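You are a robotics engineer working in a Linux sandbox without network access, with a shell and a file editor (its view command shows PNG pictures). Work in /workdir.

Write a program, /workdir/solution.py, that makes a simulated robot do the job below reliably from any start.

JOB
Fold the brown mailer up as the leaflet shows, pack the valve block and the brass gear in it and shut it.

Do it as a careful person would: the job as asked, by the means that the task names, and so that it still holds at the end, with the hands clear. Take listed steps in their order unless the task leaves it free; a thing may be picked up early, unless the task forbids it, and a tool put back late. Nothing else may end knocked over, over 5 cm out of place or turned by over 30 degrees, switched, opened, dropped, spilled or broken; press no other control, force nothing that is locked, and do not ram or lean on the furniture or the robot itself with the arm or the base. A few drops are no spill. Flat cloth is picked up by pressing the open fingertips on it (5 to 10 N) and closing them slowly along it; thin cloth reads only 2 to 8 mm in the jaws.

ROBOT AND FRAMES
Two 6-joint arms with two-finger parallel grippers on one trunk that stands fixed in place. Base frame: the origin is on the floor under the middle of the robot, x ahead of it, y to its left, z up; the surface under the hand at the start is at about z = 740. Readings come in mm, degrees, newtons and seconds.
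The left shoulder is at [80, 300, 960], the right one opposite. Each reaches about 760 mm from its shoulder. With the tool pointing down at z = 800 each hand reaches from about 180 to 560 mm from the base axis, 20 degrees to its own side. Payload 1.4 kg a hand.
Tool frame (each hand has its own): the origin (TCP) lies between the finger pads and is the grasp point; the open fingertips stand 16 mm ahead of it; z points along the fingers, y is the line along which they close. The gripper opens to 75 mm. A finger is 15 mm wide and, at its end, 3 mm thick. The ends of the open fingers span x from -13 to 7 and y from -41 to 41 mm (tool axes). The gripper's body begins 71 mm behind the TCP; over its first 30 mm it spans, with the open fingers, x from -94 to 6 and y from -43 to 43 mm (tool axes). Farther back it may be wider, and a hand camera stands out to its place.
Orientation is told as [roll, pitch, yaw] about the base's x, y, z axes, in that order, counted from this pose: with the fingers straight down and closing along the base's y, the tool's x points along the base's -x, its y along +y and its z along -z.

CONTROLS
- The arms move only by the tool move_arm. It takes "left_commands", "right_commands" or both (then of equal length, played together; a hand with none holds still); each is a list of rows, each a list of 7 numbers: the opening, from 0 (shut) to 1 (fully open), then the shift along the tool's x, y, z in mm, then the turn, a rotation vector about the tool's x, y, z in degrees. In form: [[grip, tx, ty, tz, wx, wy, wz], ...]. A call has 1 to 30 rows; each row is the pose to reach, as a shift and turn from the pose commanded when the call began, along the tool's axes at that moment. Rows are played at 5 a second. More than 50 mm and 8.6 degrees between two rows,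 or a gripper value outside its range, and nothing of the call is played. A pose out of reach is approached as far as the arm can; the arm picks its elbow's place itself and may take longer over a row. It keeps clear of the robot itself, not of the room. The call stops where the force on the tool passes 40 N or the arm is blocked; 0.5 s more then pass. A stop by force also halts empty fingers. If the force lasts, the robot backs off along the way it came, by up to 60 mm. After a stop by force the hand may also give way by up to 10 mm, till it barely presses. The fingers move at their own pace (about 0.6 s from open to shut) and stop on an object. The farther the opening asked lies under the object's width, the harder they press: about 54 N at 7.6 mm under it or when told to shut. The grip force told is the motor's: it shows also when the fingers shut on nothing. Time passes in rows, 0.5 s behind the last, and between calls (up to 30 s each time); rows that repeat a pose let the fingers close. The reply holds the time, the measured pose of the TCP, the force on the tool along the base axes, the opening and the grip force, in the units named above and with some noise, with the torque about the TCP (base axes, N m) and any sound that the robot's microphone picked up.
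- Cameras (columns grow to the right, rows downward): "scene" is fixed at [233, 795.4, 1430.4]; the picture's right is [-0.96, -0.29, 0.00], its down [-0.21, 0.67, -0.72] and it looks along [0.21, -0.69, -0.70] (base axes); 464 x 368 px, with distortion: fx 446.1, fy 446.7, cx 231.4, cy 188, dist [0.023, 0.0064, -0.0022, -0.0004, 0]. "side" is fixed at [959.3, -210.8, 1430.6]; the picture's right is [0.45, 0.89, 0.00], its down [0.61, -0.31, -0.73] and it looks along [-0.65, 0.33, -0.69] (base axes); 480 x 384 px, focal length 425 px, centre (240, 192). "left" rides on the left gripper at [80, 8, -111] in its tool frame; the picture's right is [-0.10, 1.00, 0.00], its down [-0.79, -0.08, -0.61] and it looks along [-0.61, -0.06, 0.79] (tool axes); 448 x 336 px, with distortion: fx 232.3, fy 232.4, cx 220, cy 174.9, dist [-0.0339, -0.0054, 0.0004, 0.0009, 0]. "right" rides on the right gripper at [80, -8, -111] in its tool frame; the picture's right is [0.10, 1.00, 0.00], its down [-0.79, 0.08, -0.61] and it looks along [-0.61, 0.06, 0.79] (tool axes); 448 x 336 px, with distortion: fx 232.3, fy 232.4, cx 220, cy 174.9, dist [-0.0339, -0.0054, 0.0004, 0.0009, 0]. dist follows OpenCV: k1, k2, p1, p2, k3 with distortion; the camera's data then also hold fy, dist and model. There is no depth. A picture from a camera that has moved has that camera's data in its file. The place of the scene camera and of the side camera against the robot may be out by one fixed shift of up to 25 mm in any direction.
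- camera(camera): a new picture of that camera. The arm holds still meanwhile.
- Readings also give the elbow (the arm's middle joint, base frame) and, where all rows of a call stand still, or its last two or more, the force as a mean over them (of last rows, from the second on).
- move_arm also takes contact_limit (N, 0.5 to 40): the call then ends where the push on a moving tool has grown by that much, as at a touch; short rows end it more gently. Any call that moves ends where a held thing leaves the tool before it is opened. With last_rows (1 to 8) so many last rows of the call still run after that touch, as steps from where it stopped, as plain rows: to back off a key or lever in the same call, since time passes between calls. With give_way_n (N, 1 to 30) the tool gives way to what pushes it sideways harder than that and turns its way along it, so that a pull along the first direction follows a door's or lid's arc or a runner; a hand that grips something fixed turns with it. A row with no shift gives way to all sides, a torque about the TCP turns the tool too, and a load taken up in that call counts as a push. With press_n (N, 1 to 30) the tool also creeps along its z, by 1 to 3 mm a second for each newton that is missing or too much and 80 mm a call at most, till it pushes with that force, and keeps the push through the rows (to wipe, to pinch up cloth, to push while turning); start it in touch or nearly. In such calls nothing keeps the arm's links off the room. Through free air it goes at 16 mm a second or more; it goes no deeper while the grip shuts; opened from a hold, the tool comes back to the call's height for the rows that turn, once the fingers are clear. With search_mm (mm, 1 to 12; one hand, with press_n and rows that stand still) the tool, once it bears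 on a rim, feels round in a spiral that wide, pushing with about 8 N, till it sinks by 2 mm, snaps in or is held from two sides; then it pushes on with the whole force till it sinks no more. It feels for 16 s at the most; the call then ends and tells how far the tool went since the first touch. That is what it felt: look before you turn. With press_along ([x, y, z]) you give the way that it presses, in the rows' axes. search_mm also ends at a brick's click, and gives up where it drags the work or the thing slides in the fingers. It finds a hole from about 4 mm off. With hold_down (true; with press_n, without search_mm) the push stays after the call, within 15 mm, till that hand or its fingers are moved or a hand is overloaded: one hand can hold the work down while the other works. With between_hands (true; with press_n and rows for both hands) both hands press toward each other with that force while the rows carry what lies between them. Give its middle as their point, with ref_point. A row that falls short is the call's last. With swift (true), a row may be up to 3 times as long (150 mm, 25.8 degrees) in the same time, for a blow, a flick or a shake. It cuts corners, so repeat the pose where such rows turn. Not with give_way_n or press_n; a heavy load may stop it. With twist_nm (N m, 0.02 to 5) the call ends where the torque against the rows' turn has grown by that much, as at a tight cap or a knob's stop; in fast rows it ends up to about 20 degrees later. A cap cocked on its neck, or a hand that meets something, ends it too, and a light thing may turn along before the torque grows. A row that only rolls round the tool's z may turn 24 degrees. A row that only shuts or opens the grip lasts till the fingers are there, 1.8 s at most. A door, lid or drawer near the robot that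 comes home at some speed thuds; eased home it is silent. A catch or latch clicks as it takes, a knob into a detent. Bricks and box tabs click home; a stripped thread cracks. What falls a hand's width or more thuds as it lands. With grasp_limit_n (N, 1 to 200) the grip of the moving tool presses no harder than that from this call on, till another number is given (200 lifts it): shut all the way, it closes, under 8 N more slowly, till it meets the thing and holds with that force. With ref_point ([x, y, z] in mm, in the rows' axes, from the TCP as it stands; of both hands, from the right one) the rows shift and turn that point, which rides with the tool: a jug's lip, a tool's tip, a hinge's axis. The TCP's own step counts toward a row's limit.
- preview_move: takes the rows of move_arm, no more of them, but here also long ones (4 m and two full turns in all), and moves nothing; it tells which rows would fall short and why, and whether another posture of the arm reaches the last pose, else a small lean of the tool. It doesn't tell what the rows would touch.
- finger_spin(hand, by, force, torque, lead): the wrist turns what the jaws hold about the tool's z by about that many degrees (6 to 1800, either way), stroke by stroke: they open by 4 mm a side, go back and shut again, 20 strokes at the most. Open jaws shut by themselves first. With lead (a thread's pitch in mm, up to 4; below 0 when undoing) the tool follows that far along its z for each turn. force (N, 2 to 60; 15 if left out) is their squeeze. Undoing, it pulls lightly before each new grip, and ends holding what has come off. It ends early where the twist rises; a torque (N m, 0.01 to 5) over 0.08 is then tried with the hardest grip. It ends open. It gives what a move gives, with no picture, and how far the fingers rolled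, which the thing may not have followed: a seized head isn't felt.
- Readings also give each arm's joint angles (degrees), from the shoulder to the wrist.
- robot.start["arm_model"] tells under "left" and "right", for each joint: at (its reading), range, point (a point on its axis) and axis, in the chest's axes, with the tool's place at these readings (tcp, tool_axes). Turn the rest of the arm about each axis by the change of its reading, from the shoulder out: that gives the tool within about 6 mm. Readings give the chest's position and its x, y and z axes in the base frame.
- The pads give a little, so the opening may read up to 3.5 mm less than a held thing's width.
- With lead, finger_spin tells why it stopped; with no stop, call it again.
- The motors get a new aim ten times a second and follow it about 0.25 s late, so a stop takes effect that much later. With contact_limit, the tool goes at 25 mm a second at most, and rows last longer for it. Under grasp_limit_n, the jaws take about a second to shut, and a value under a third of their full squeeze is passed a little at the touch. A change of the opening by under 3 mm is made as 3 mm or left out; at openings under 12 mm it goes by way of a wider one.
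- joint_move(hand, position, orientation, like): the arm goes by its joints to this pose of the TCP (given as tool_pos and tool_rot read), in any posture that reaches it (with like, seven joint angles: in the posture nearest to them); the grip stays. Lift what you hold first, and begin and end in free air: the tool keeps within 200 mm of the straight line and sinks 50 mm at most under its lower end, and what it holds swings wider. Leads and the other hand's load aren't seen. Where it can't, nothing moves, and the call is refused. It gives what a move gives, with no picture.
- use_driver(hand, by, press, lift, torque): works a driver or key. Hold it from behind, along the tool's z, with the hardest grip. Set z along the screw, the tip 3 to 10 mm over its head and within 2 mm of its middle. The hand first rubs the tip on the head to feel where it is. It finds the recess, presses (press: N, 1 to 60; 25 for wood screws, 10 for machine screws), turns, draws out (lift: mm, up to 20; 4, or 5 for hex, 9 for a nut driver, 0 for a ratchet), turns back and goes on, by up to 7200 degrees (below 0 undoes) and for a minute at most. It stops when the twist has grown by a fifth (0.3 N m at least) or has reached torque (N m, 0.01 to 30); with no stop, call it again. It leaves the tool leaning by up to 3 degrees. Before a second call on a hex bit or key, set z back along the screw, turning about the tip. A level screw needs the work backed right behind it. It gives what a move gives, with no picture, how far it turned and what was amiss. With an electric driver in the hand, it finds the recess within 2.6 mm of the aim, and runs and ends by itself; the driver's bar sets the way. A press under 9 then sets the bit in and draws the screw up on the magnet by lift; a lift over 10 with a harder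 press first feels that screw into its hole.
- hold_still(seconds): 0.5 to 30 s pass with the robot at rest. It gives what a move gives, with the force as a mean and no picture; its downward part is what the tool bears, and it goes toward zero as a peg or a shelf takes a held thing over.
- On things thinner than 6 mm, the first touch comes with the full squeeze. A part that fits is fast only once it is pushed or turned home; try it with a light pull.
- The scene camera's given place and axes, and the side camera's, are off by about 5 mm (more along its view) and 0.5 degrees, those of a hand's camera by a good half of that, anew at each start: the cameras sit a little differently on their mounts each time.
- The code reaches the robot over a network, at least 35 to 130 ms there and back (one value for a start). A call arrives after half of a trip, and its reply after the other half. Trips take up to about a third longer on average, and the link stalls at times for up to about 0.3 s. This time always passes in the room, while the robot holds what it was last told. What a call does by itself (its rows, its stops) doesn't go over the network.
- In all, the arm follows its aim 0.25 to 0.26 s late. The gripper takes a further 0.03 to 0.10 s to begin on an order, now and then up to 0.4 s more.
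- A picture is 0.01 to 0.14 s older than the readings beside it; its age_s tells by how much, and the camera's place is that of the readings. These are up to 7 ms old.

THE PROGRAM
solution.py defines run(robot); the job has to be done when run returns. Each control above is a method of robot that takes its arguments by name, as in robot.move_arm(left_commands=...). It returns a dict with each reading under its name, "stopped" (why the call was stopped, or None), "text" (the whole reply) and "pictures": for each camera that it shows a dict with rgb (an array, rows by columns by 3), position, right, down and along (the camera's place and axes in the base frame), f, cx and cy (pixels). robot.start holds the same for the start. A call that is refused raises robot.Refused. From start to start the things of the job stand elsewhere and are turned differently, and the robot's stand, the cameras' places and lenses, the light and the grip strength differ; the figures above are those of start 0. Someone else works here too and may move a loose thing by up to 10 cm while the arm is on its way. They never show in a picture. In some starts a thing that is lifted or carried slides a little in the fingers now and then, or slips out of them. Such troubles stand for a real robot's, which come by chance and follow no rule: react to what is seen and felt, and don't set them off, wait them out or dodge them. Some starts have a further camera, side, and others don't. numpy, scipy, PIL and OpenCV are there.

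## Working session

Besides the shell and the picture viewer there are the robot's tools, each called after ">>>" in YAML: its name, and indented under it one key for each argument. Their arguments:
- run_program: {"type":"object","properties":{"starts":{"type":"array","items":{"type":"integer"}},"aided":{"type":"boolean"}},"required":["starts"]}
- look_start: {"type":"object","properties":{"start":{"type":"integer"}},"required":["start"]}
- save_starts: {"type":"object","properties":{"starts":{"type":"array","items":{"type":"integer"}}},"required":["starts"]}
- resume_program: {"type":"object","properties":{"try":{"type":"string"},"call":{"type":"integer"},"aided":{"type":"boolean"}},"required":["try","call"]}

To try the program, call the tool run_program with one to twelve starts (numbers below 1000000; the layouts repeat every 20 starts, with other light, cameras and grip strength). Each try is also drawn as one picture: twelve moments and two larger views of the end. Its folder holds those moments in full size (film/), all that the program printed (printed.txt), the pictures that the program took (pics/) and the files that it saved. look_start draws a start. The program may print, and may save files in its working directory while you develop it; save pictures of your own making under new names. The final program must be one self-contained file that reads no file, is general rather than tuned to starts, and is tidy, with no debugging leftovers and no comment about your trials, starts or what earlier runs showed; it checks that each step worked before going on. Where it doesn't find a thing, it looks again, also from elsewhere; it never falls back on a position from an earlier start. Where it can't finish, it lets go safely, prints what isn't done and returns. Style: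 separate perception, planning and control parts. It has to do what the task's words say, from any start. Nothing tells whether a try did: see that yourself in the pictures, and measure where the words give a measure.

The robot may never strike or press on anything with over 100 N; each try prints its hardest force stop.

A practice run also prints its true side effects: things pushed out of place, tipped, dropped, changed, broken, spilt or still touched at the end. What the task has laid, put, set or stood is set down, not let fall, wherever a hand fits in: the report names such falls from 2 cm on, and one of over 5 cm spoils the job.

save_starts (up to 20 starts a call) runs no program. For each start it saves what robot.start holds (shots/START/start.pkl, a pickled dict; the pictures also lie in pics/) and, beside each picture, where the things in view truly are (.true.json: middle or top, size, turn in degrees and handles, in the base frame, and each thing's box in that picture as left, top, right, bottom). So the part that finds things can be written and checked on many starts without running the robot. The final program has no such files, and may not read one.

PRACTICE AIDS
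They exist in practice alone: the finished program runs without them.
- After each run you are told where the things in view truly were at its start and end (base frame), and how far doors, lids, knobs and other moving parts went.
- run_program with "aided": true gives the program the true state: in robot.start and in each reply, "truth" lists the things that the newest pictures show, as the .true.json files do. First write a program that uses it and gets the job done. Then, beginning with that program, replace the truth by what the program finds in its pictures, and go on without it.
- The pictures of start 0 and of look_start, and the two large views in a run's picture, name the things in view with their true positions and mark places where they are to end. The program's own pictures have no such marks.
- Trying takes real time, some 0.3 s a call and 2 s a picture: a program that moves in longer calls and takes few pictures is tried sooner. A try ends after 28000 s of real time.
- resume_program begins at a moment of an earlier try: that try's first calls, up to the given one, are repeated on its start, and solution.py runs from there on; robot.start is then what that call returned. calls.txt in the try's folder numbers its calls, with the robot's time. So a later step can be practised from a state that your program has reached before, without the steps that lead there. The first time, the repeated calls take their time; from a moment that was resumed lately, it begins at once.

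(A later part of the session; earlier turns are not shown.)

View /workdir/runs/152_start156/film.png

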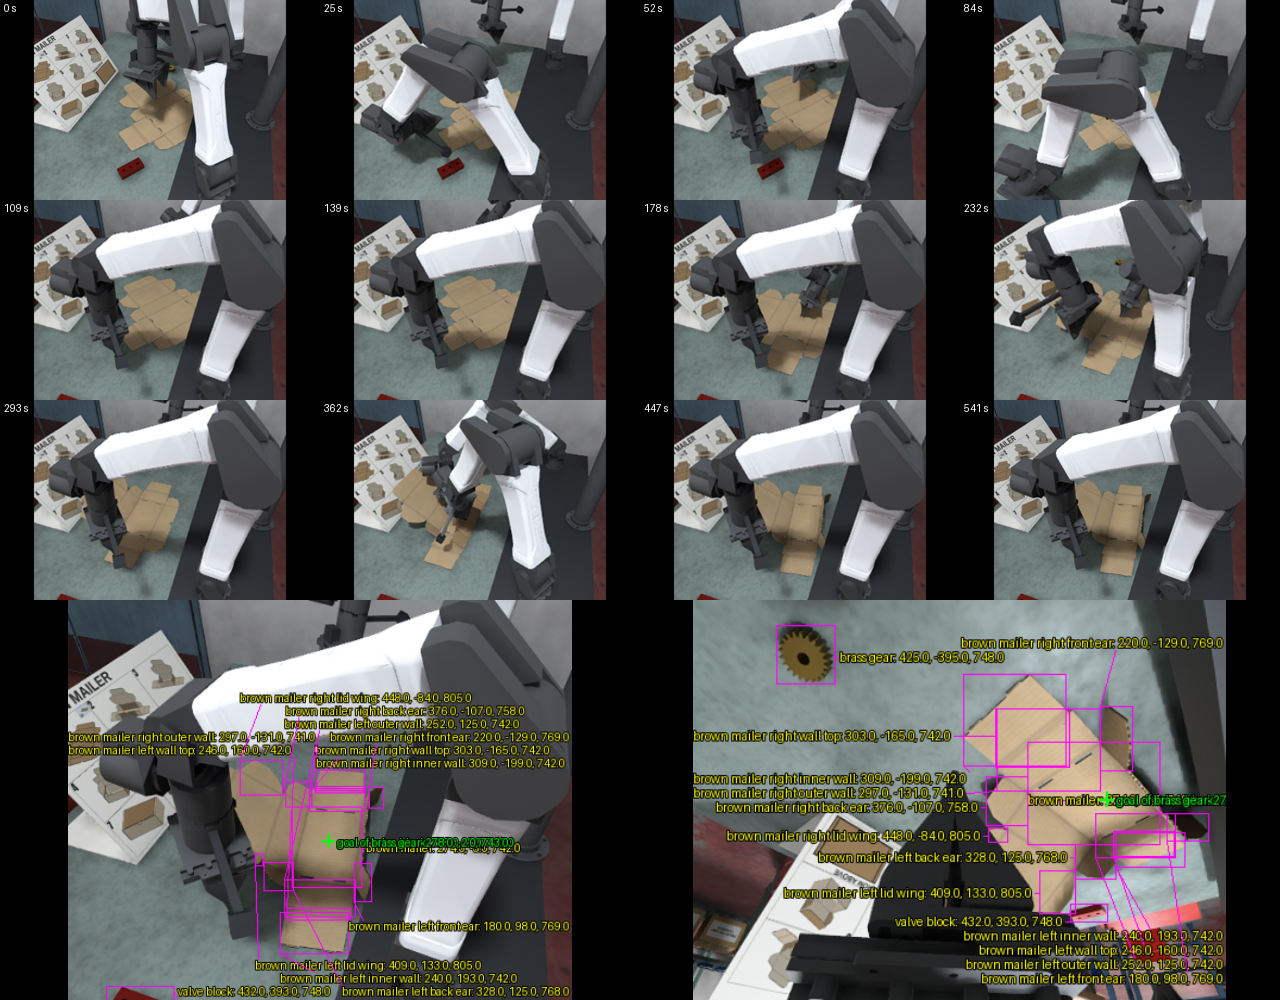

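```bash
cd /workdir && cat src/f_job.py
```

```text
# ======================================================================
# The job: each step is tried, looked at, and tried again if need be
# ======================================================================

ITEMS = (BLOCK, GEAR)


class Unfinished(Exception):
    """A step could not be done."""


class Job(Worker):

    def __init__(self, body):
        super().__init__(body)
        self.expected, self.expected_frame = {}, None
        self.bent = set()  # creases that have been worked on
        self.views = []  # the newest pictures
        self.sights = {}  # name -> how that item was last seen
        self.brought = {}  # name -> the hand that last carried that item toward the box

    @property
    def angles(self):
        return self.mailer.angles

    # ---- looking

    def look_from(self, hands, posts):
        views = []
        for way in posts:
            self.post(hands, way, way)
            views += [self.body.look(hand) for hand in hands]
        self.rest(*hands)
        return views

    def survey(self):
        """Finds the flat blank, calibrates both arms against it and measures the table."""
        for _ in range(3):
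            self.rest(*HANDS)
            views = self.look_from(HANDS, LOOKOUTS + SEARCH[:1])
            for hand in HANDS:
                views += self.look_from([hand], SURVEY)
            for hand in HANDS:
                self.body[hand].card_colour = card_colour([view for view in views if view.hand == hand])
            for view in views:
                view.balance(self.body[view.hand].card_colour)
            frame, fit = find_blank(views)
            if fit < 0.3:
                continue
            sightings = [sighting for sighting in (Sighting(view, frame) for view in views) if sighting.good]
            if len(sightings) < 10:
                continue
            calibrations, frame, sightings = calibrate({hand: self.body[hand].calibration for hand in HANDS}, frame, sightings)
            if min(sum(s.view.hand == hand for s in sightings) for hand in HANDS) < 5:
                continue
            for hand in HANDS:
                self.body[hand].calibration = calibrations[hand]
            for view in views:
                view.pose = calibrations[view.hand].camera(view.joints, view.reported)
            self.body.table, self.mailer, self.views = Table(views, frame), Mailer(frame), views
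            return
        raise Unfinished("the flat mailer was not found")

    def expect(self, angles):
        self.expected.update(angles)
        self.bent.update(angles)

    def see(self):
        """Looks at the mailer with the free hands; if it is not as expected, with both hands and from all round."""
        for widely, enough in ((False, 0.4), (True, 0.33), (True, 0.25)):
            with self.recovering("looking at the mailer"):
                if widely:
                    self.free_hands()
                self.views = self.look_from(self.idle, LOOKOUTS + SEARCH if widely else LOOKOUTS)
                seen, agreement = self.recognise(widely)
                if agreement > enough:
                    self.mailer, self.expected, self.expected_frame = seen, {}, None
                    return
        raise Unfinished("the mailer was lost from sight")

    def recognise(self, widely):
        """The mailer as the newest pictures show it, and how well they agree with that."""
        tracker = Tracker(self.views)
        hoped = Mailer(self.mailer.frame if self.expected_frame is None else self.expected_frame, {**self.angles, **self.expected})
        guesses, loose = [hoped, self.mailer], list(self.expected)
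        if not self.holds:
            guesses += [Mailer(guess.frame, guess.angles, True) for guess in guesses if 12 < guess.angles["back"] < 65]
        spread = {name: 6.0 if name in self.bent else 1.0 for name in CREASES}
        if widely:
            guesses = [tracker.fit(guesses + [tracker.relocated(hoped)], loose, spread)]
            loose = [name for name in CREASES if name in self.bent]
        seen = tracker.fit(guesses, loose, spread)
        return seen, tracker.agreement(seen)

    # ---- trying

    @contextmanager
    def recovering(self, what):
        """A trouble ends what is being done; it is told, and the hands draw back."""
        try:
            yield
        except Trouble as trouble:
            print(f"{what}: {trouble}")
            self.back_off()

    def attempt(self, what, done, act, tries=3, passable=None):
        """Acts and looks till a step is done; when the tries are used up, a passable result will do."""
        for _ in range(tries):
            with self.recovering(what):
                if self.mailer.tipped:
                    self.hold("right", HOLD_TO_RIGHT)
                elif done():
                    return
                else:
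                    act()
                self.rest(*self.idle)
            self.see()
        if not (passable or done)():
            raise Unfinished(what)

    def fold(self, what, crease, act, good, passable, tries=3):
        """Works on a crease till it rests beyond an angle."""
        self.attempt(what, lambda: self.angles[crease] > good, act, tries, lambda: self.angles[crease] > passable)

    # ---- items

    def best_sight(self, item, views):
        """Shaded card has the colour of brass, so the folded mailer is left out of the pictures."""
        for view in views:
            view.hide(self.mailer.outlines().values() if self.bent else [], 2)
        return find_item(views, item, self.body.table)

    def search(self, item):
        """Where an item rests, roughly."""
        best = self.sights.get(item.name, Sight())
        for posts in ([], SEARCH[:2], SEARCH[2:] + LOOKOUTS):
            if best.fit < 0.7:
                self.views = self.look_from(HANDS, posts) if posts else self.views
                best = max(best, self.best_sight(item, self.views), key=lambda sight: sight.fit)
        if best.fit < 0.3:
            raise Trouble(f"the {item.name} was not found")
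        self.sights[item.name] = best
        return best

    def first_reachable(self, options):
        return next((grasp for grasp in options if grasp.reachable(self.body[grasp.hand].model, self.body.table, self.mailer)), None)

    def approach(self, item):
        """Brings a hand over an item and looks at it from there; tells its stance and how to take it."""
        known = self.search(item)
        self.views, self.sights[item.name] = [], Sight()
        hand, skip = "left" if known.frame[1, 3] > 0 else "right", 0
        for _ in range(5):
            grasp = self.first_reachable(grasps(hand, known.item, known.frame))
            if grasp is None:
                raise Trouble(f"the {item.name} is out of reach")
            hover = withdrawn(grasp._replace(tilt=grasp.tilt - 15 * skip).way(OPENING), HOVER)
            self.body.move(hand, hover, hover, **BRISK)
            seen = self.best_sight(item, [self.body.look(hand)])
            if seen.fit > 0.4:
                moved = inverse(known.frame) @ seen.frame
                turned = 0 if seen.item.round else wrap(yaw_of(moved), 180)
                alike = seen.item.height == known.item.height and np.linalg.norm(moved[:2, 3]) < 15 and abs(turned) < 8
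                if alike and seen.fit > 0.68 and not skip:
                    return seen.item, grasp._replace(frame=on_table(*seen.frame[:2, 3], yaw_of(grasp.frame) + turned, TABLE))
                known = seen
            elif skip:
                break
            skip = int(seen.fit <= 0.4)
        raise Trouble(f"the {item.name} is not where it was")

    def reach_for(self, item):
        """Brings the open fingers down on either side of an item, making sure on the way that it is still there."""
        stance, grasp = self.approach(item)
        if stance.standing:
            self.lay_down(stance, grasp)
            raise Trouble(f"the {item.name} stood on edge and had to be laid down first")
        hand, way = grasp.hand, grasp.way(min(item.width + 28, OPENING))
        for stage, pace in ((withdrawn(way, 35), dict(step=25)), (way, dict(step=6, contact_limit=18))):
            self.body.move(hand, stage, stage, **pace)
            seen = self.best_sight(item, [self.body.look(hand)])
            if seen.fit > 0.5 and np.linalg.norm((seen.frame - grasp.frame)[:2, 3]) > 8:
                raise Trouble(f"the {item.name} has been moved")
        if self.body[hand].lag[2] < -7:
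            raise Trouble(f"a finger came down on the {item.name}")
        return grasp

    def set_aside(self, item, grasp, goal):
        frames = parking_places(grasp.hand, item, self.body.table, self.mailer.frame, goal)
        parking = self.first_reachable(grasp._replace(frame=frame) for frame in frames)
        if parking is None:
            raise Trouble(f"there is no room for the {item.name}")
        self.put_aside(item, grasp, parking)
        self.rest(grasp.hand)

    def make_room(self):
        """Items that lie where the blank or the hands will pass are set aside."""
        surveyed, goal = self.views, on_table(np.mean(span_for_back(self.body.table)), 0, 0, TABLE)
        for item in ITEMS:
            self.views = surveyed
            for _ in range(8):
                with self.recovering(f"setting the {item.name} aside"):
                    if out_of_the_way(item, self.search(item).frame, self.mailer.frame, goal):
                        break
                    self.set_aside(item, self.reach_for(item), goal)
                self.views = []
            else:
                raise Unfinished(f"the {item.name} could not be set aside")

    def look_into_box(self, hand):
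        self.centre()
        self.travel(hand, *OVER_BOX, OVER_BOX[-1])
        view = self.body.look(hand)
        self.travel(hand, OVER_BOX[0])
        self.rest(hand)
        return view

    def crowded_side(self, item):
        """The side of the box that an item rests close to, if any; one that is not seen may stand against the wall where it was lost."""
        try:
            aside = apply(inverse(self.mailer.frame), self.search(item).frame[:3, 3])[1]
        except Trouble:
            return self.brought.get(item.name)
        return None if abs(aside) > HALF_WIDTH + item.radius + 45 else "left" if aside > 0 else "right"

    def pack(self, item):
        """An item that rests close to the box, or can only be taken awkwardly, is first set aside."""
        def act():
            self.centre()
            crowded = self.crowded_side(item)
            if crowded:
                self.slide_box(OTHER[crowded], self.mailer.frame @ pose(-75 * SIDE[crowded] * Y))
                self.free_hands()
            grasp = self.reach_for(item)
            if grasp.tilt == PACKING_TILT and not grasp.lean and not crowded:
                self.brought[item.name] = grasp.hand
                self.put_in(item, grasp)
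            else:
                self.set_aside(item, grasp, self.mailer.frame)
                self.brought.pop(item.name, None)

        def done():
            hands = sorted(HANDS, key=lambda hand: -SIDE[hand] * item.spot[1])
            shares = (share_in_box(self.look_into_box(hand), item, self.mailer.frame) for hand in hands)
            return item.name in self.brought and any(share > 0.2 for share in shares)

        self.attempt(f"packing the {item.name}", done, act, 8)

    # ---- folding

    def centre(self, span=WORK_SPAN):
        """Slides the mailer in front of the robot, squared to it; not for a trifle if it is held or its lid is in the way."""
        def within(leeway):
            frame = self.mailer.frame
            off = np.abs([frame[0, 3] - np.mean(span), frame[1, 3], yaw_of(frame)])
            return (off < leeway * np.array([np.ptp(span) / 2, 15, 2.5])).all()

        def act():
            self.free_hands()
            yaw = yaw_of(self.mailer.frame)
            self.expected_frame = on_table(np.mean(span), 0, yaw - np.clip(yaw, -45, 45), TABLE)
            if self.angles["front"] > 65:
                self.slide_box("left", self.expected_frame)
            else:
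                self.slide_blank(self.expected_frame)

        def done():
            return within(3 if self.angles["lid"] > 15 else 2 if self.holds else 1)

        self.attempt("sliding the mailer into reach", done, act, 7, lambda: within(2))

    def start_back_wall(self):
        """Raises the back wall, with the lid on it, far enough that a finger can get under the lid."""
        def act():
            self.centre(span_for_back(self.body.table))
            self.hold("right", HOLD_FOR_BACK)
            if self.angles["back"] > 15:
                self.expect({"back": 40, "lid": 0})
                self.push_lid("left", 90)
            elif self.angles["left back ear"] > 20:
                self.expect({"back": 22, "left back ear": min(self.angles["left back ear"], 60)})
                self.lift_by_ear("left")
            else:
                self.expect({"left back ear": 27})
                self.lift_edge("left", BACK_EAR, 58)

        self.fold("raising the back wall", "back", act, 35, 28, 10)

    def raise_front_wall(self):
        """A small lift and a large one take turns, so that a trouble in the small one doesn't bar the large one."""
        lifts = cycle(((FLAT_FRONT, 20), (FRONT, 55)))

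        def act():
            self.centre(span_for_front(self.body.table))
            self.hold("right", HOLD_FOR_FRONT)
            if self.angles["front"] > 18:
                self.expect({"front": 90, "left front ear": -38, "right front ear": -38})
                self.push_front_wall("left")
            else:
                self.expect({"front": 30})
                for flap, angle in lifts:
                    self.lift_edge("left", flap, angle)
                    if flap is FRONT:
                        break

        self.fold("raising the front wall", "front", act, 76, 68, 10)

    def finish_back_wall(self):
        """An ear that is bent far in meets the side wall soon after the back wall has passed upright."""
        def act():
            self.centre(span_for_lid(self.body.table))
            self.hold("right", HOLD_OUTSIDE)
            self.expect({"back": 55, "lid": 0})
            self.push_lid("left", 118 if self.angles["left back ear"] < 37 else 98)

        self.fold("raising the back wall", "back", act, 44, 38)

    def fold_ears(self, hand):
        def act(wall):
            self.centre()
            self.hold(OTHER[hand], HOLD_ASIDE)
            self.expect({f"{hand} {wall} ear": 88, wall: self.angles[wall] - 12})
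            self.fold_ear(hand, wall)

        for wall in ("back", "front"):
            self.fold(f"folding the {hand} {wall} ear in", f"{hand} {wall} ear", lambda: act(wall), 68, 55, 4)

    def square_front_wall(self):
        def act():
            self.centre()
            self.hold("left", HOLD_ASIDE)
            self.expect({"front": 90})
            self.nudge_front_wall("right")

        self.fold("standing the front wall upright", "front", act, 85, 80)

    def lock_side(self, hand):
        """The left side is rolled while the right hand holds the back wall up; the left side then serves to hold the box."""
        parts = [f"{hand} {part}" for part in SIDE_PARTS]
        sprung = {**dict.fromkeys(parts, 50), "back": max(self.angles["back"], 55)}
        locked = dict.fromkeys(sprung, 90)

        def rolled():
            outer, rim, inner = (self.angles[part] for part in parts)
            return outer > 80 and rim + inner > 150

        def lift():
            if hand == "left":
                self.hold("right", HOLD_ASIDE)
            self.expect(dict(zip(parts, (10, 10))))
            self.lift_edge(hand, SIDE_WALL, 15)
            self.lift_edge(hand, SIDE_WALL, 48)

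        def roll():
            if hand == "left":
                self.free_hands()
                self.hold_back_wall("right")
            self.roll_side(hand)

        def act():
            self.centre()
            if hand == "right":
                self.hold_side("left")
            if self.mailer.height(f"{hand} inner") < 22:
                return lift()
            self.expect(sprung)
            if rolled():
                self.travel(hand, on_rim(34, 70), on_rim(34, 6))
            else:
                roll()
            self.mailer = self.mailer.folded(locked)
            for _ in range(3):
                self.seat_side(hand)
                if self.body.clicked:
                    self.expect(locked)
                    break
            self.travel(hand, on_rim(24, 70))
            self.free_hands()

        self.body.clicked = False
        self.attempt(f"locking the {hand} side", lambda: rolled() and self.body.clicked, act, 6, rolled)
        fixed = parts + [f"{hand} {wall} ear" for wall in ("back", "front")]
        self.mailer, self.bent = self.mailer.folded(dict.fromkeys(fixed, 90)), self.bent - set(fixed)

    def fold_wing_in(self, hand):
        def act():
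            self.centre()
            self.free_hands()
            self.hold_front_wall(OTHER[hand])
            self.expect({f"{hand} wing": 90})
            self.fold_wing(hand)
            self.rest(hand)
            self.free_hands()

        self.fold(f"folding the {hand} wing", f"{hand} wing", act, 80, 72, 4)

    def shut(self):
        def act():
            self.centre()
            if self.angles["lid"] > 15:
                self.expect({"lid": 90, "tuck": 88})
                self.shut_lid("left")
            elif self.angles["tuck"] > 42:
                self.expect({"lid": 26, "tuck": 82})
                self.crease_lid("left")
            else:
                self.expect({"lid": 0, "tuck": 55})
                self.bend_tuck("left")

        self.fold("shutting the lid", "lid", act, 84, 84, 8)

    def steps(self):
        """What has to be done, in its order."""
        return [("finding the mailer", self.survey),
                ("making room", self.make_room),
                ("back wall", self.start_back_wall),
                ("front wall", self.raise_front_wall),
                ("back wall upright", self.finish_back_wall),
                ("left ears", lambda: self.fold_ears("left")),
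                ("right ears", lambda: self.fold_ears("right")),
                ("front wall upright", self.square_front_wall),
                ("left side", lambda: self.lock_side("left")),
                ("right side", lambda: self.lock_side("right")),
                ("gear", lambda: self.pack(GEAR)),
                ("valve block", lambda: self.pack(BLOCK)),
                ("left wing", lambda: self.fold_wing_in("left")),
                ("right wing", lambda: self.fold_wing_in("right")),
                ("lid", self.shut)]


def run(robot):
    job = Job(Body(robot))
    steps = job.steps()
    try:
        while steps:
            steps[0][1]()
            with job.recovering("letting go"):
                job.free_hands()
            steps.pop(0)
    except (Unfinished, Trouble) as trouble:
        print(f"Stopped at: {trouble}. Not done: {', '.join(name for name, _ in steps)}.")
        try:
            job.back_off()
        except Trouble as further:
            print(f"The hands could not be drawn back: {further}")
```

```bash
cd /workdir && cat src/e_control.py
```

```text
# ======================================================================
# Control
# ======================================================================

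BRISK = dict(step=35, spin=6.5)


class Trouble(Exception):
    """A step did not go as planned."""


class Slip(Trouble):
    """The fingers lost touch with what was between them."""


def row_named(text, last):
    """The row of a call that a reply's text speaks of."""
    row = re.search(r"rows? (\d+)", text)
    return min(int(row[1]), last) if row else last


class Hand:
    """One arm: what it last read and what it was last told."""

    def __init__(self, name, start):
        self.name = name
        self.model = ArmModel(start["arm_model"][name], np.array(start["chest position"]))
        self.calibration, self.card_colour = Calibration(self.model), np.zeros(2)
        self.read(start)
        self.halt(min(self.width, OPENING))

    def read(self, reply):
        self.reading = pose(reply[f"{self.name}_tool_pos"], from_rpy(*reply[f"{self.name}_tool_rot"]))
        self.joints = np.array(reply[f"{self.name}_joint angles"])[ArmModel.JOINTS]
        self.width = reply[f"{self.name}_gripper_width"]
        self.force = np.array(reply[f"{self.name}_ft_force"])

    @property
    def pose(self):
        """Where the tool truly is."""
        return self.calibration.correction(self.joints) @ self.reading

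    @property
    def lag(self):
        """From where the pushing point of the tool is to where it should be."""
        return apply(self.aim.pose, self.aim.point) - apply(self.pose, self.aim.point)

    def halt(self, opening):
        """The command now stands where the tool is."""
        self.command, self.aim, self.adrift = self.reading, Way(self.pose, opening), False
        self.aimed_joints, self.heading = self.joints + self.calibration.offsets(self.joints), np.zeros(6)

    def command_for(self, way):
        """The pose to command next: it makes up for calibration, friction and the force wanted, as far as a row can."""
        goal = inverse(self.calibration.base) @ way.pose
        joints = self.model.solve(goal, self.aimed_joints)[0]
        self.heading = np.clip(self.heading + (joints - self.aimed_joints) / 0.4, -1, 1)
        lead = (self.model.FRICTION * self.heading - self.calibration.offsets(joints)
                + self.model.deflection(joints, apply(goal, way.point), way.force))
        self.aim, self.aimed_joints = way, joints
        wanted = self.model.chain(joints + lead)[0] @ inverse(self.model.chain(joints)[0]) @ goal
        change = motion_vector(inverse(self.command) @ wanted)
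        return between(self.command, wanted, 1 / max(1, np.linalg.norm(change[:3]) / 49, np.linalg.norm(change[3:]) / 8.3))


class Body:
    """Moves the hands through true poses and takes pictures."""

    def __init__(self, robot):
        self.robot = robot
        self.hands = {name: Hand(name, robot.start) for name in HANDS}
        self.clicked, self.table = False, None

    def __getitem__(self, name):
        return self.hands[name]

    def _take_in(self, reply):
        for hand in self.hands.values():
            hand.read(reply)
        self.clicked |= "click" in str(reply.get("heard"))

    def _rows(self, paths, step, spin):
        """Paths of equal length, cut in step into way points of one row each."""
        rows = [{name: self[name].aim for name in paths}]
        for ways in zip(*paths.values()):
            last, count = rows[-1], 1
            for name, way in zip(paths, ways):
                change = motion_vector(inverse(last[name].pose) @ way.pose)
                count = max(count, np.linalg.norm(change[:3]) / step, np.linalg.norm(change[3:]) / spin,
                            np.linalg.norm(way.force - last[name].force) / 4)
            count = int(np.ceil(count))
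            rows += [{name: last[name].toward(way, k / count) for name, way in zip(paths, ways)}
                     for k in range(1, count + 1)]
        return rows[1:]

    def _play(self, rows, **options):
        """One call of the robot."""
        commands = {name: [self[name].command] for name in rows[0]}
        for name, told in commands.items():
            hand, options[f"{name}_commands"] = self[name], []
            for row in rows:
                hand.command = hand.command_for(row[name])
                told.append(hand.command)
                grip = float(np.clip(row[name].opening / OPENING, 0, 1))
                options[f"{name}_commands"].append([grip] + motion_vector(inverse(told[0]) @ hand.command).tolist())
        try:
            reply = self.robot.move_arm(**options)
        except self.robot.Refused as refusal:
            self._ended_at(commands, 0)
            raise Trouble(f"a move was refused ({refusal})") from None
        self._take_in(reply)
        if reply["stopped"]:
            for name in commands:
                self[name].halt(self[name].aim.opening)
                self[name].adrift = True
            raise (Slip if "left the tool" in reply["stopped"] else Trouble)(reply["stopped"])
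        for key, text in reply.items():
            if "out of reach" in key:
                self._ended_at(commands, row_named(text, len(rows)))
                raise Trouble(f"{key}: {text}")

    def _ended_at(self, commands, row):
        """The robot keeps the command of that row, or one near it."""
        for name, told in commands.items():
            self[name].halt(self[name].aim.opening)
            self[name].command, self[name].adrift = told[row], row > 0

    def anchor(self, name):
        """In free air: makes the robot's command the one that is reckoned with here."""
        hand = self[name]
        try:
            self._take_in(self.robot.joint_move(hand=name, position=hand.command[:3, 3].tolist(),
                                                orientation=to_rpy(hand.command[:3, :3]).tolist()))
        except self.robot.Refused:
            hand.command = hand.command @ inverse(hand.aim.pose) @ hand.pose
        hand.adrift = False

    def follow(self, paths, step=10.0, spin=5.0, carrying=False, **options):
        """Plays a path for each hand named; step and spin limit the mm and degrees of a row."""
        rows = self._rows(paths, step, spin)
        for name in paths:
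            if max(intrusion(row[name], self.table) for row in rows) > max(intrusion(self[name].aim, self.table), 0) + 1:
                raise Trouble("there is no room for the hand")
        while rows:
            played = 30
            try:
                self._play(rows[:played], **options)
            except Slip as slip:
                if carrying:
                    raise
                played = row_named(str(slip), min(len(rows), played) - 1)
                rows[played:] = self._rows({name: [row[name] for row in rows[played:]] for name in paths}, step, spin)
            rows = rows[played:]

    def move(self, name, *path, **options):
        self.follow({name: path}, **options)

    def look(self, name):
        """A picture from one hand's camera."""
        own = self[name]
        view = View(self.robot.camera(camera=name)["pictures"][name], name, own.joints, own.card_colour)
        view.pose = own.calibration.camera(view.joints, view.reported)
        for hand in self.hands.values():
            parts = [apply(hand.pose, part) for part in hand_parts(hand.width)]
            view.hide(parts[:-1] if hand is own else parts + hand.model.links(hand.joints), 6)
        return view


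class Worker:
    """The motions of the job. They are planned in the frame of self.mailer, which is what was last seen."""

    def __init__(self, body):
        self.body, self.mailer = body, None
        self.holds = {}  # hand -> (what it holds by, the way point that it keeps)

    # ---- moving and holding

    @property
    def idle(self):
        return [hand for hand in HANDS if hand not in self.holds]

    def move(self, hand, *path, **options):
        """Plays a path planned in the mailer's frame; a hand that holds the mailer pushes against it."""
        paths = {hand: placed(hand, self.mailer.frame, path)}
        if OTHER[hand] in self.holds:
            hold = self.holds[OTHER[hand]][1]
            pushes = [way.force * (1, 1, 0) for way in paths[hand]]
            paths[OTHER[hand]] = [hold.pushing(hold.force - min(0.85 * np.linalg.norm(push), 8) * unit(push)) for push in pushes]
        self.body.follow(paths, **options)

    def travel(self, hand, *path):
        self.move(hand, *path, **BRISK)

    def here(self, hand):
        """The way point that a hand aims at, in the mailer's frame."""
        return unplaced(hand, self.mailer.frame, self.body[hand].aim).pushing((0, 0, 0))

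    def post(self, hands, *ways):
        self.body.follow({hand: placed(hand, STATION, ways) for hand in hands}, **BRISK)

    def rest(self, *hands):
        away = [hand for hand in hands if not np.allclose(self.body[hand].aim.pose, placed(hand, STATION, [REST])[0].pose)]
        if away:
            self.post(away, REST)
        for hand in hands:
            if self.body[hand].adrift:
                self.body.anchor(hand)

    def keep(self, hand, by):
        self.holds[hand] = by, self.body[hand].aim

    def holding(self, hand, by):
        return hand in self.holds and self.holds[hand][0] is by

    def hold(self, hand, hold):
        """One hand presses on the card; the other is left free, at rest."""
        if not self.holding(hand, hold):
            self.free_hands()
            self.travel(hand, hold.entry, withdrawn(hold.way, 90), withdrawn(hold.way, 12))
            self.move(hand, hold.way, hold.way.pushing(-hold.force * Z))
            self.keep(hand, hold)

    def let_go(self, hand):
        by, way = self.holds.pop(hand)[0], self.here(hand)
        if isinstance(by, Hold):
            self.move(hand, way, way.shifted(8 * Z))
            self.travel(hand, withdrawn(way.shifted(8 * Z), 90))
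        else:
            self.move(hand, way, way, *[way._replace(opening=36)] * 3)
            self.travel(hand, self.here(hand).shifted((-10, 0, 35)), self.here(hand).shifted((-30, 0, 80)))

    def free_hands(self):
        for hand in list(self.holds):
            self.let_go(hand)
        self.rest(*HANDS)

    def insist(self, hand, way):
        """Pushes harder for as long as the fingers stay short of a way point."""
        for gain in (1.4, 1.8, 2.3):
            if self.body[hand].lag @ unit(self.body[hand].aim.force) > 1:
                self.move(hand, *[way.pushing(gain * way.force)] * 2)

    def edge_away(self, hand, *shifts):
        """Makes the first of these shifts that the arm can make."""
        for shift in shifts:
            try:
                return self.body.move(hand, *[self.body[hand].aim.shifted(shift)] * 2, step=20)
            except Trouble:
                continue

    def back_off(self):
        """After a trouble: both hands stop pushing, then each opens, draws back along its fingers and rises."""
        with suppress(Trouble):
            self.body.follow({hand: slack([self.body[hand].aim] * 3) for hand in HANDS})
        for hand in sorted(HANDS, key=lambda name: name in self.holds):
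            self.holds.pop(hand, None)
            arm, aside = self.body[hand], SIDE[hand] * Y
            if arm.pose[2, 3] < TABLE + 195 or abs(arm.pose[1, 3]) < 150:
                arm.aim = Way(arm.aim.pose, min(max(arm.width + 12, 30), OPENING) if arm.width > 1.5 else 0.0)
                back = 10 * Z - 70 * arm.pose[:3, 2]
                self.edge_away(hand, 0 * Z)
                self.edge_away(hand, back, back * (0, 1, 1), 20 * X + 50 * aside + 50 * Z, 50 * aside)
                rise = max(TABLE + 150 - arm.pose[2, 3], 0) * Z
                self.edge_away(hand, rise, rise + 60 * aside)
            self.rest(hand)

    # ---- sliding the mailer

    def slide_blank(self, goal):
        """The tabs give the better purchase, but may lie near the items. The notches rise with the back wall."""
        purchases = [BETWEEN_TABS] + ([NOTCH] if self.mailer.angles["back"] < 5 else [])
        for purchase in purchases[::1 if abs(self.mailer.frame[1, 3]) < 80 else -1]:
            paths = {hand: sliding(hand, self.body[hand].model, self.body.table, purchase, self.mailer.frame, goal) for hand in HANDS}
            if None not in paths.values():
                break
        else:
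            raise Trouble("the hands can't reach the mailer")
        for part, pace in ((slice(2), BRISK), (slice(2, -1), dict(step=7)), (slice(-1, None), BRISK)):
            self.body.follow({hand: path[part] for hand, path in paths.items()}, **pace)

    def slide_box(self, hand, goal):
        """One hand takes the front wall and slides the box to a frame."""
        self.hold_front_wall(hand, 0)
        self.body.move(hand, *[placed(hand, between(self.mailer.frame, goal, share), [on_front_wall(0)])[0] for share in (0.5, 1, 1)])
        self.mailer = Mailer(goal, self.mailer.angles)
        self.let_go(hand)

    # ---- front and back walls, ears

    def lift_edge(self, hand, flap, angle):
        """Catches the edge of a flap and lifts it. After a small lift it rests off the table, which gives a surer catch."""
        self.travel(hand, flap.way(flap.length + 6, 55, across=15), flap.way(flap.length + 6, 20))
        self.move(hand, *flap.catching(), step=4)
        self.move(hand, *lift_path(flap, angle), step=7)
        self.move(hand, *release_path(flap, angle))
        self.travel(hand, self.here(hand).shifted(8 * flap.outward + (0, 20, 40)))

    def lift_by_ear(self, hand):
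        path = ear_lift_path(hand, self.body[hand].model, self.body.table, self.mailer.frame)
        if path is None:
            raise Trouble("the hand can't reach the back wall's ear")
        self.travel(hand, *path[:2])
        self.move(hand, path[2], *[path[3]] * 5, grasp_limit_n=200)
        self.move(hand, *path[4:], path[-1], *slack(path[:6:-1]))
        self.move(hand, *[self.here(hand)._replace(opening=62)] * 3)
        self.travel(hand, withdrawn(self.here(hand), 70))

    def push_lid(self, hand, to):
        path = sweep(at_back_wall, max(self.mailer.angles["back"] - 12, 9), to)
        entry = slack(path)[0]
        self.travel(hand, entry.shifted((-30, 130, 40)), entry.shifted((-6, 100, 0)))
        self.move(hand, entry, *path[1:], path[-1])
        self.move(hand, *slack(sweep(at_back_wall, to, sprung_back(to) - 8)))
        self.travel(hand, self.here(hand).shifted((0, 100, 0)), self.here(hand).shifted((-30, 130, 20)))

    def push_front_wall(self, hand):
        """Folds the front wall nearly onto the floor, so that it springs back to upright."""
        start = self.mailer.angles["front"]
        entry = slack([at_front_wall(start)])[0]
        self.travel(hand, entry.shifted((-10, 0, 90)), entry.shifted((-10, 0, 15)))
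        self.move(hand, entry.shifted(-10 * X), entry, *sweep(at_front_wall, start, 132))
        for angle in range(137, 162, 4):
            self.move(hand, at_front_wall(angle - 2), at_front_wall(angle))
            if np.linalg.norm(self.body[hand].force) > (22 if angle > 155 else 30):
                break
        self.move(hand, *slack(sweep(at_front_wall, angle, 80)))
        self.travel(hand, self.here(hand).shifted((0, 10, 70)))

    def nudge_front_wall(self, hand):
        path = sweep(nudging_front_wall, min(self.mailer.angles["front"] - 15, 55), 96)
        self.travel(hand, withdrawn(path[0], 70).shifted(30 * Z), withdrawn(path[0], 10).shifted(15 * Z))
        self.move(hand, *path, path[-1])
        self.move(hand, *slack(path[::-3]), withdrawn(slack(path)[1], 60))

    def fold_ear(self, hand, wall, to=170):
        def way_at(angle):
            return at_ear(wall, stands - np.interp(angle, (110, 160), (0, 10 if wall == "front" else 4)), angle)

        stands, start = self.mailer.angles[wall], self.mailer.angles[f"{hand} {wall} ear"]
        entry = slack([way_at(start)])[0]
        behind = -(18 if wall == "front" else 12) * ear_pose(wall, stands, start)[:3, 2]
        self.travel(hand, withdrawn(entry, 90).shifted(behind + 30 * Z), withdrawn(entry, 35).shifted(behind))
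        self.move(hand, entry.shifted(behind), entry, *sweep(way_at, start, to), way_at(to))
        self.move(hand, *slack(sweep(way_at, to, 80)))
        self.travel(hand, withdrawn(self.here(hand), 90))

    # ---- side walls

    def hold_back_wall(self, hand):
        """Takes the back wall by its ear and turns it nearly upright."""
        start = self.mailer.angles["back"]
        self.travel(hand, on_back_ear(start, 40, 80), on_back_ear(start, 40, 40))
        self.move(hand, on_back_ear(start, 40))
        self.move(hand, *[on_back_ear(start)] * 5, grasp_limit_n=200)
        self.keep(hand, on_back_ear)
        self.turn_back_wall(76)

    def turn_back_wall(self, to):
        """If a hand holds the back wall, it turns it. Past upright, the lid's wing would hinder a rolling side."""
        for hand in HANDS:
            if self.holding(hand, on_back_ear):
                self.move(hand, *sweep(lambda angle: on_back_ear(angle).pushing(-np.interp(angle, (40, 70), (4, 12)) * Z),
                                       self.mailer.angles["back"], to))
                self.keep(hand, on_back_ear)
                self.mailer = self.mailer.folded({"back": to})

    def raise_side(self, hand, way_at, start, end):
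        path = sweep(way_at, start, end)
        entry = slack(path)[0]
        outside = withdrawn(entry.shifted((210 - apply(entry.pose, entry.point)[1]) * Y), 35)
        self.travel(hand, withdrawn(outside, 25).shifted(40 * Z), outside)
        self.move(hand, entry, *path)

    def roll_side(self, hand):
        """Raises the side from under it and rolls its inner wall over."""
        if self.mailer.angles[f"{hand} rim"] + self.mailer.angles[f"{hand} inner"] < 40:
            self.raise_side(hand, at_side, 8, 105)
            stages = (at_side, 105, 165), (at_side, 165, 180), (at_side, 180, 195), (at_side, 195, 255)
        else:
            self.raise_side(hand, behind_side, 12, 90)
            stages = (behind_side, 90, 160), (behind_side, 160, 200), (at_side, 205, 255)
        self.turn_back_wall(86)
        for stage in stages:
            self.move(hand, *sweep(*stage))
        self.turn_back_wall(90)

    def seat_side(self, hand):
        """Pinches the double wall and presses it down till its tabs click."""
        for _ in range(4):
            self.move(hand, at_foot_of_side(34, 7), *[at_foot_of_side(0, 7)] * 4, *[at_foot_of_side(0)] * 3, grasp_limit_n=200, spin=2)
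            if self.body[hand].width < 10.5:
                break
        if self.body[hand].width < 5.5:
            raise Trouble("the inner wall is not between the fingers")
        self.move(hand, *[at_foot_of_side(20)] * 3, on_rim(20, 5))
        self.move(hand, *[on_rim(0, 5)] * 6, grasp_limit_n=7)
        for force in (8, 14, 18, 22):
            self.move(hand, *[on_rim(0, 0, force)] * 2)
            if self.body.clicked or np.linalg.norm(self.body[hand].force) > 30:
                break
        self.move(hand, on_rim(0, 0, 8), *[on_rim(20, 0, 8)] * 3, *[on_rim(20, 0, 22)] * 3)
        self.move(hand, on_rim(24), on_rim(24, 6))

    def hold_side(self, hand):
        """One hand takes the finished double wall; the other is left free, at rest."""
        if not self.holding(hand, on_rim):
            self.free_hands()
            self.travel(hand, on_rim(24, 70), on_rim(24, 6))
            self.move(hand, on_rim(24, 3), on_rim(24, 0, 6), *[on_rim(0, 0, 14)] * 5, grasp_limit_n=25)
            self.keep(hand, on_rim)

    # ---- items

    def lay_down(self, item, grasp):
        path = tipping(item, grasp)
        self.body.move(grasp.hand, path[0], step=25)
        self.body.move(grasp.hand, *path, step=6)
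        self.body.move(grasp.hand, withdrawn(path[-1], 70), **BRISK)

    def take(self, item, grasp):
        """Closes on an item and lifts it a little; tells how much higher than planned the fingers hold it."""
        hand = grasp.hand
        self.body.move(hand, *[grasp.way(0)] * 6, grasp_limit_n=200)
        higher = -self.body[hand].lag[2]
        self.carry(item, hand)
        self.carry(item, hand, grasp.way(0, 22))
        return higher

    def carry(self, item, hand, *path, step=20):
        if path:
            self.body.move(hand, *path, step=step, carrying=True)
        if abs(self.body[hand].width - item.width + 1.5) > 5:
            raise Slip(f"the {item.name} is not in the fingers")

    def set_down(self, item, hand, way):
        self.carry(item, hand, way.shifted(8 * Z), way, way.pushing(-2 * Z), step=10)
        free = way._replace(opening=item.width + 12)
        self.body.move(hand, *[free] * 4, free.shifted(25 * Z))
        self.body.move(hand, withdrawn(free.shifted(65 * Z), 20), withdrawn(free.shifted(65 * Z), 70), **BRISK)

    def put_aside(self, item, grasp, parking):
        higher = self.take(item, grasp)
        self.carry(item, grasp.hand, parking.way(0, 22))
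        self.set_down(item, grasp.hand, parking.way(0, higher))

    def put_in(self, item, grasp):
        hand, frame = grasp.hand, self.mailer.frame
        down = grasp._replace(frame=frame @ pose((*item.spot, CARD))).way(0, self.take(item, grasp))
        u, out = frame[:3, 0], SIDE[hand] * frame[:3, 1]
        beside = down.shifted(-10 * u + (205 - SIDE[hand] * item.spot[1]) * out)
        self.carry(item, hand, beside.shifted(25 * Z))
        self.carry(item, hand, beside.shifted(88 * Z), down.shifted(-6 * u + 86 * Z), step=32)
        self.carry(item, hand, down.shifted(-3 * u + 40 * Z), step=10)
        self.set_down(item, hand, down)

    # ---- wings, tuck and lid

    def hold_front_wall(self, hand, force=15):
        entry = on_front_wall(36)
        self.travel(hand, entry.shifted((-10, 30, 85)), entry.shifted((0, 0, 45)))
        self.move(hand, entry, *[on_front_wall(0)] * 5, on_front_wall(0).pushing(-force * Z), grasp_limit_n=200)
        self.keep(hand, on_front_wall)
        if self.body[hand].width < 1:
            raise Trouble("the fingers missed the front wall")

    def fold_wing(self, hand):
        start = self.mailer.angles[f"{hand} wing"]
        entry = slack([at_wing(start)])[0]
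        behind = -10 * lid_panel("left wing", wing=start)[:3, 2]
        self.travel(hand, entry.shifted(behind + (-25, 105, 50)), entry.shifted(behind + (0, 55, 15)))
        self.move(hand, entry.shifted(behind), entry, *sweep(at_wing, start, 90))
        self.move(hand, *sweep(at_wing, 90, 170), *[at_wing(170)] * 2, grasp_limit_n=25)
        self.move(hand, *slack(sweep(at_wing, 170, 75, 16)))
        self.travel(hand, self.here(hand).shifted((0, 70, 25)))

    def bend_tuck(self, hand):
        start = max(self.mailer.angles["tuck"], 0)
        entry = on_tuck(start, 44).shifted(-20 * lid_panel("tuck", tuck=start)[:3, 2])
        self.travel(hand, withdrawn(entry, 55).shifted((-30, 30, 0)), withdrawn(entry, 45))
        self.move(hand, entry, *[on_tuck(start)] * 5, grasp_limit_n=200)
        self.move(hand, *sweep(lambda angle: on_tuck(angle).pushing((min(angle / 6, 2), 0, -8)), start, 72))
        self.move(hand, pushing_tuck(72), *sweep(pushing_tuck, 72, 105))
        self.insist(hand, pushing_tuck(105))
        self.move(hand, *sweep(lambda angle: on_tuck(angle, 22), 100, 72), on_tuck(55, 34))
        self.travel(hand, withdrawn(self.here(hand), 50))

    def crease_lid(self, hand):
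        entry = over_tuck(-40)
        self.travel(hand, entry.shifted((-40, 30, 35)), entry.shifted(15 * Z))
        self.move(hand, *sweep(over_tuck, -40, JAW_DEPTH))
        self.move(hand, *sweep(carrying_lid, 0, 52, 5))
        self.move(hand, *sweep(lambda angle: carrying_lid(angle, 40, 1), 52, 34), *[carrying_lid(34, 68, 0)] * 3)
        self.travel(hand, withdrawn(self.here(hand), 80))

    def shut_lid(self, hand):
        """Steers the tuck in behind the front wall, then presses the lid down."""
        lid, tuck = self.mailer.angles["lid"], self.mailer.angles["tuck"]
        entry = astride_lid(lid, tuck)
        self.travel(hand, entry.shifted((-20, 60, 70)), entry.shifted(45 * Z), entry.shifted(20 * Z))
        self.move(hand, entry, *[astride_lid(*stage) for stage in ((35, 88, 2), (44, 96, 3)) if stage[0] > lid])
        self.move(hand, astride_lid(max(lid, 47), 112, 3), astride_lid(max(lid, 50), 128, 4))
        for angle in (60, 68):
            self.move(hand, astride_lid(max(lid, angle - 4), 128, 5), astride_lid(max(lid, angle), 126, 6))
        self.move(hand, astride_lid(70, 100, 7), on_lid(72, 5, 65, 7), on_lid(76, -8, OPENING, 7), on_lid(80, -8, OPENING, 7))
        self.press_lid(hand)

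    def press_lid(self, hand):
        for force in (8, 14):
            self.move(hand, *[on_lid(90, -8, OPENING, force)] * 3)
        self.move(hand, self.here(hand), self.here(hand).shifted(30 * Z), step=4)
        self.travel(hand, withdrawn(self.here(hand), 110))
```

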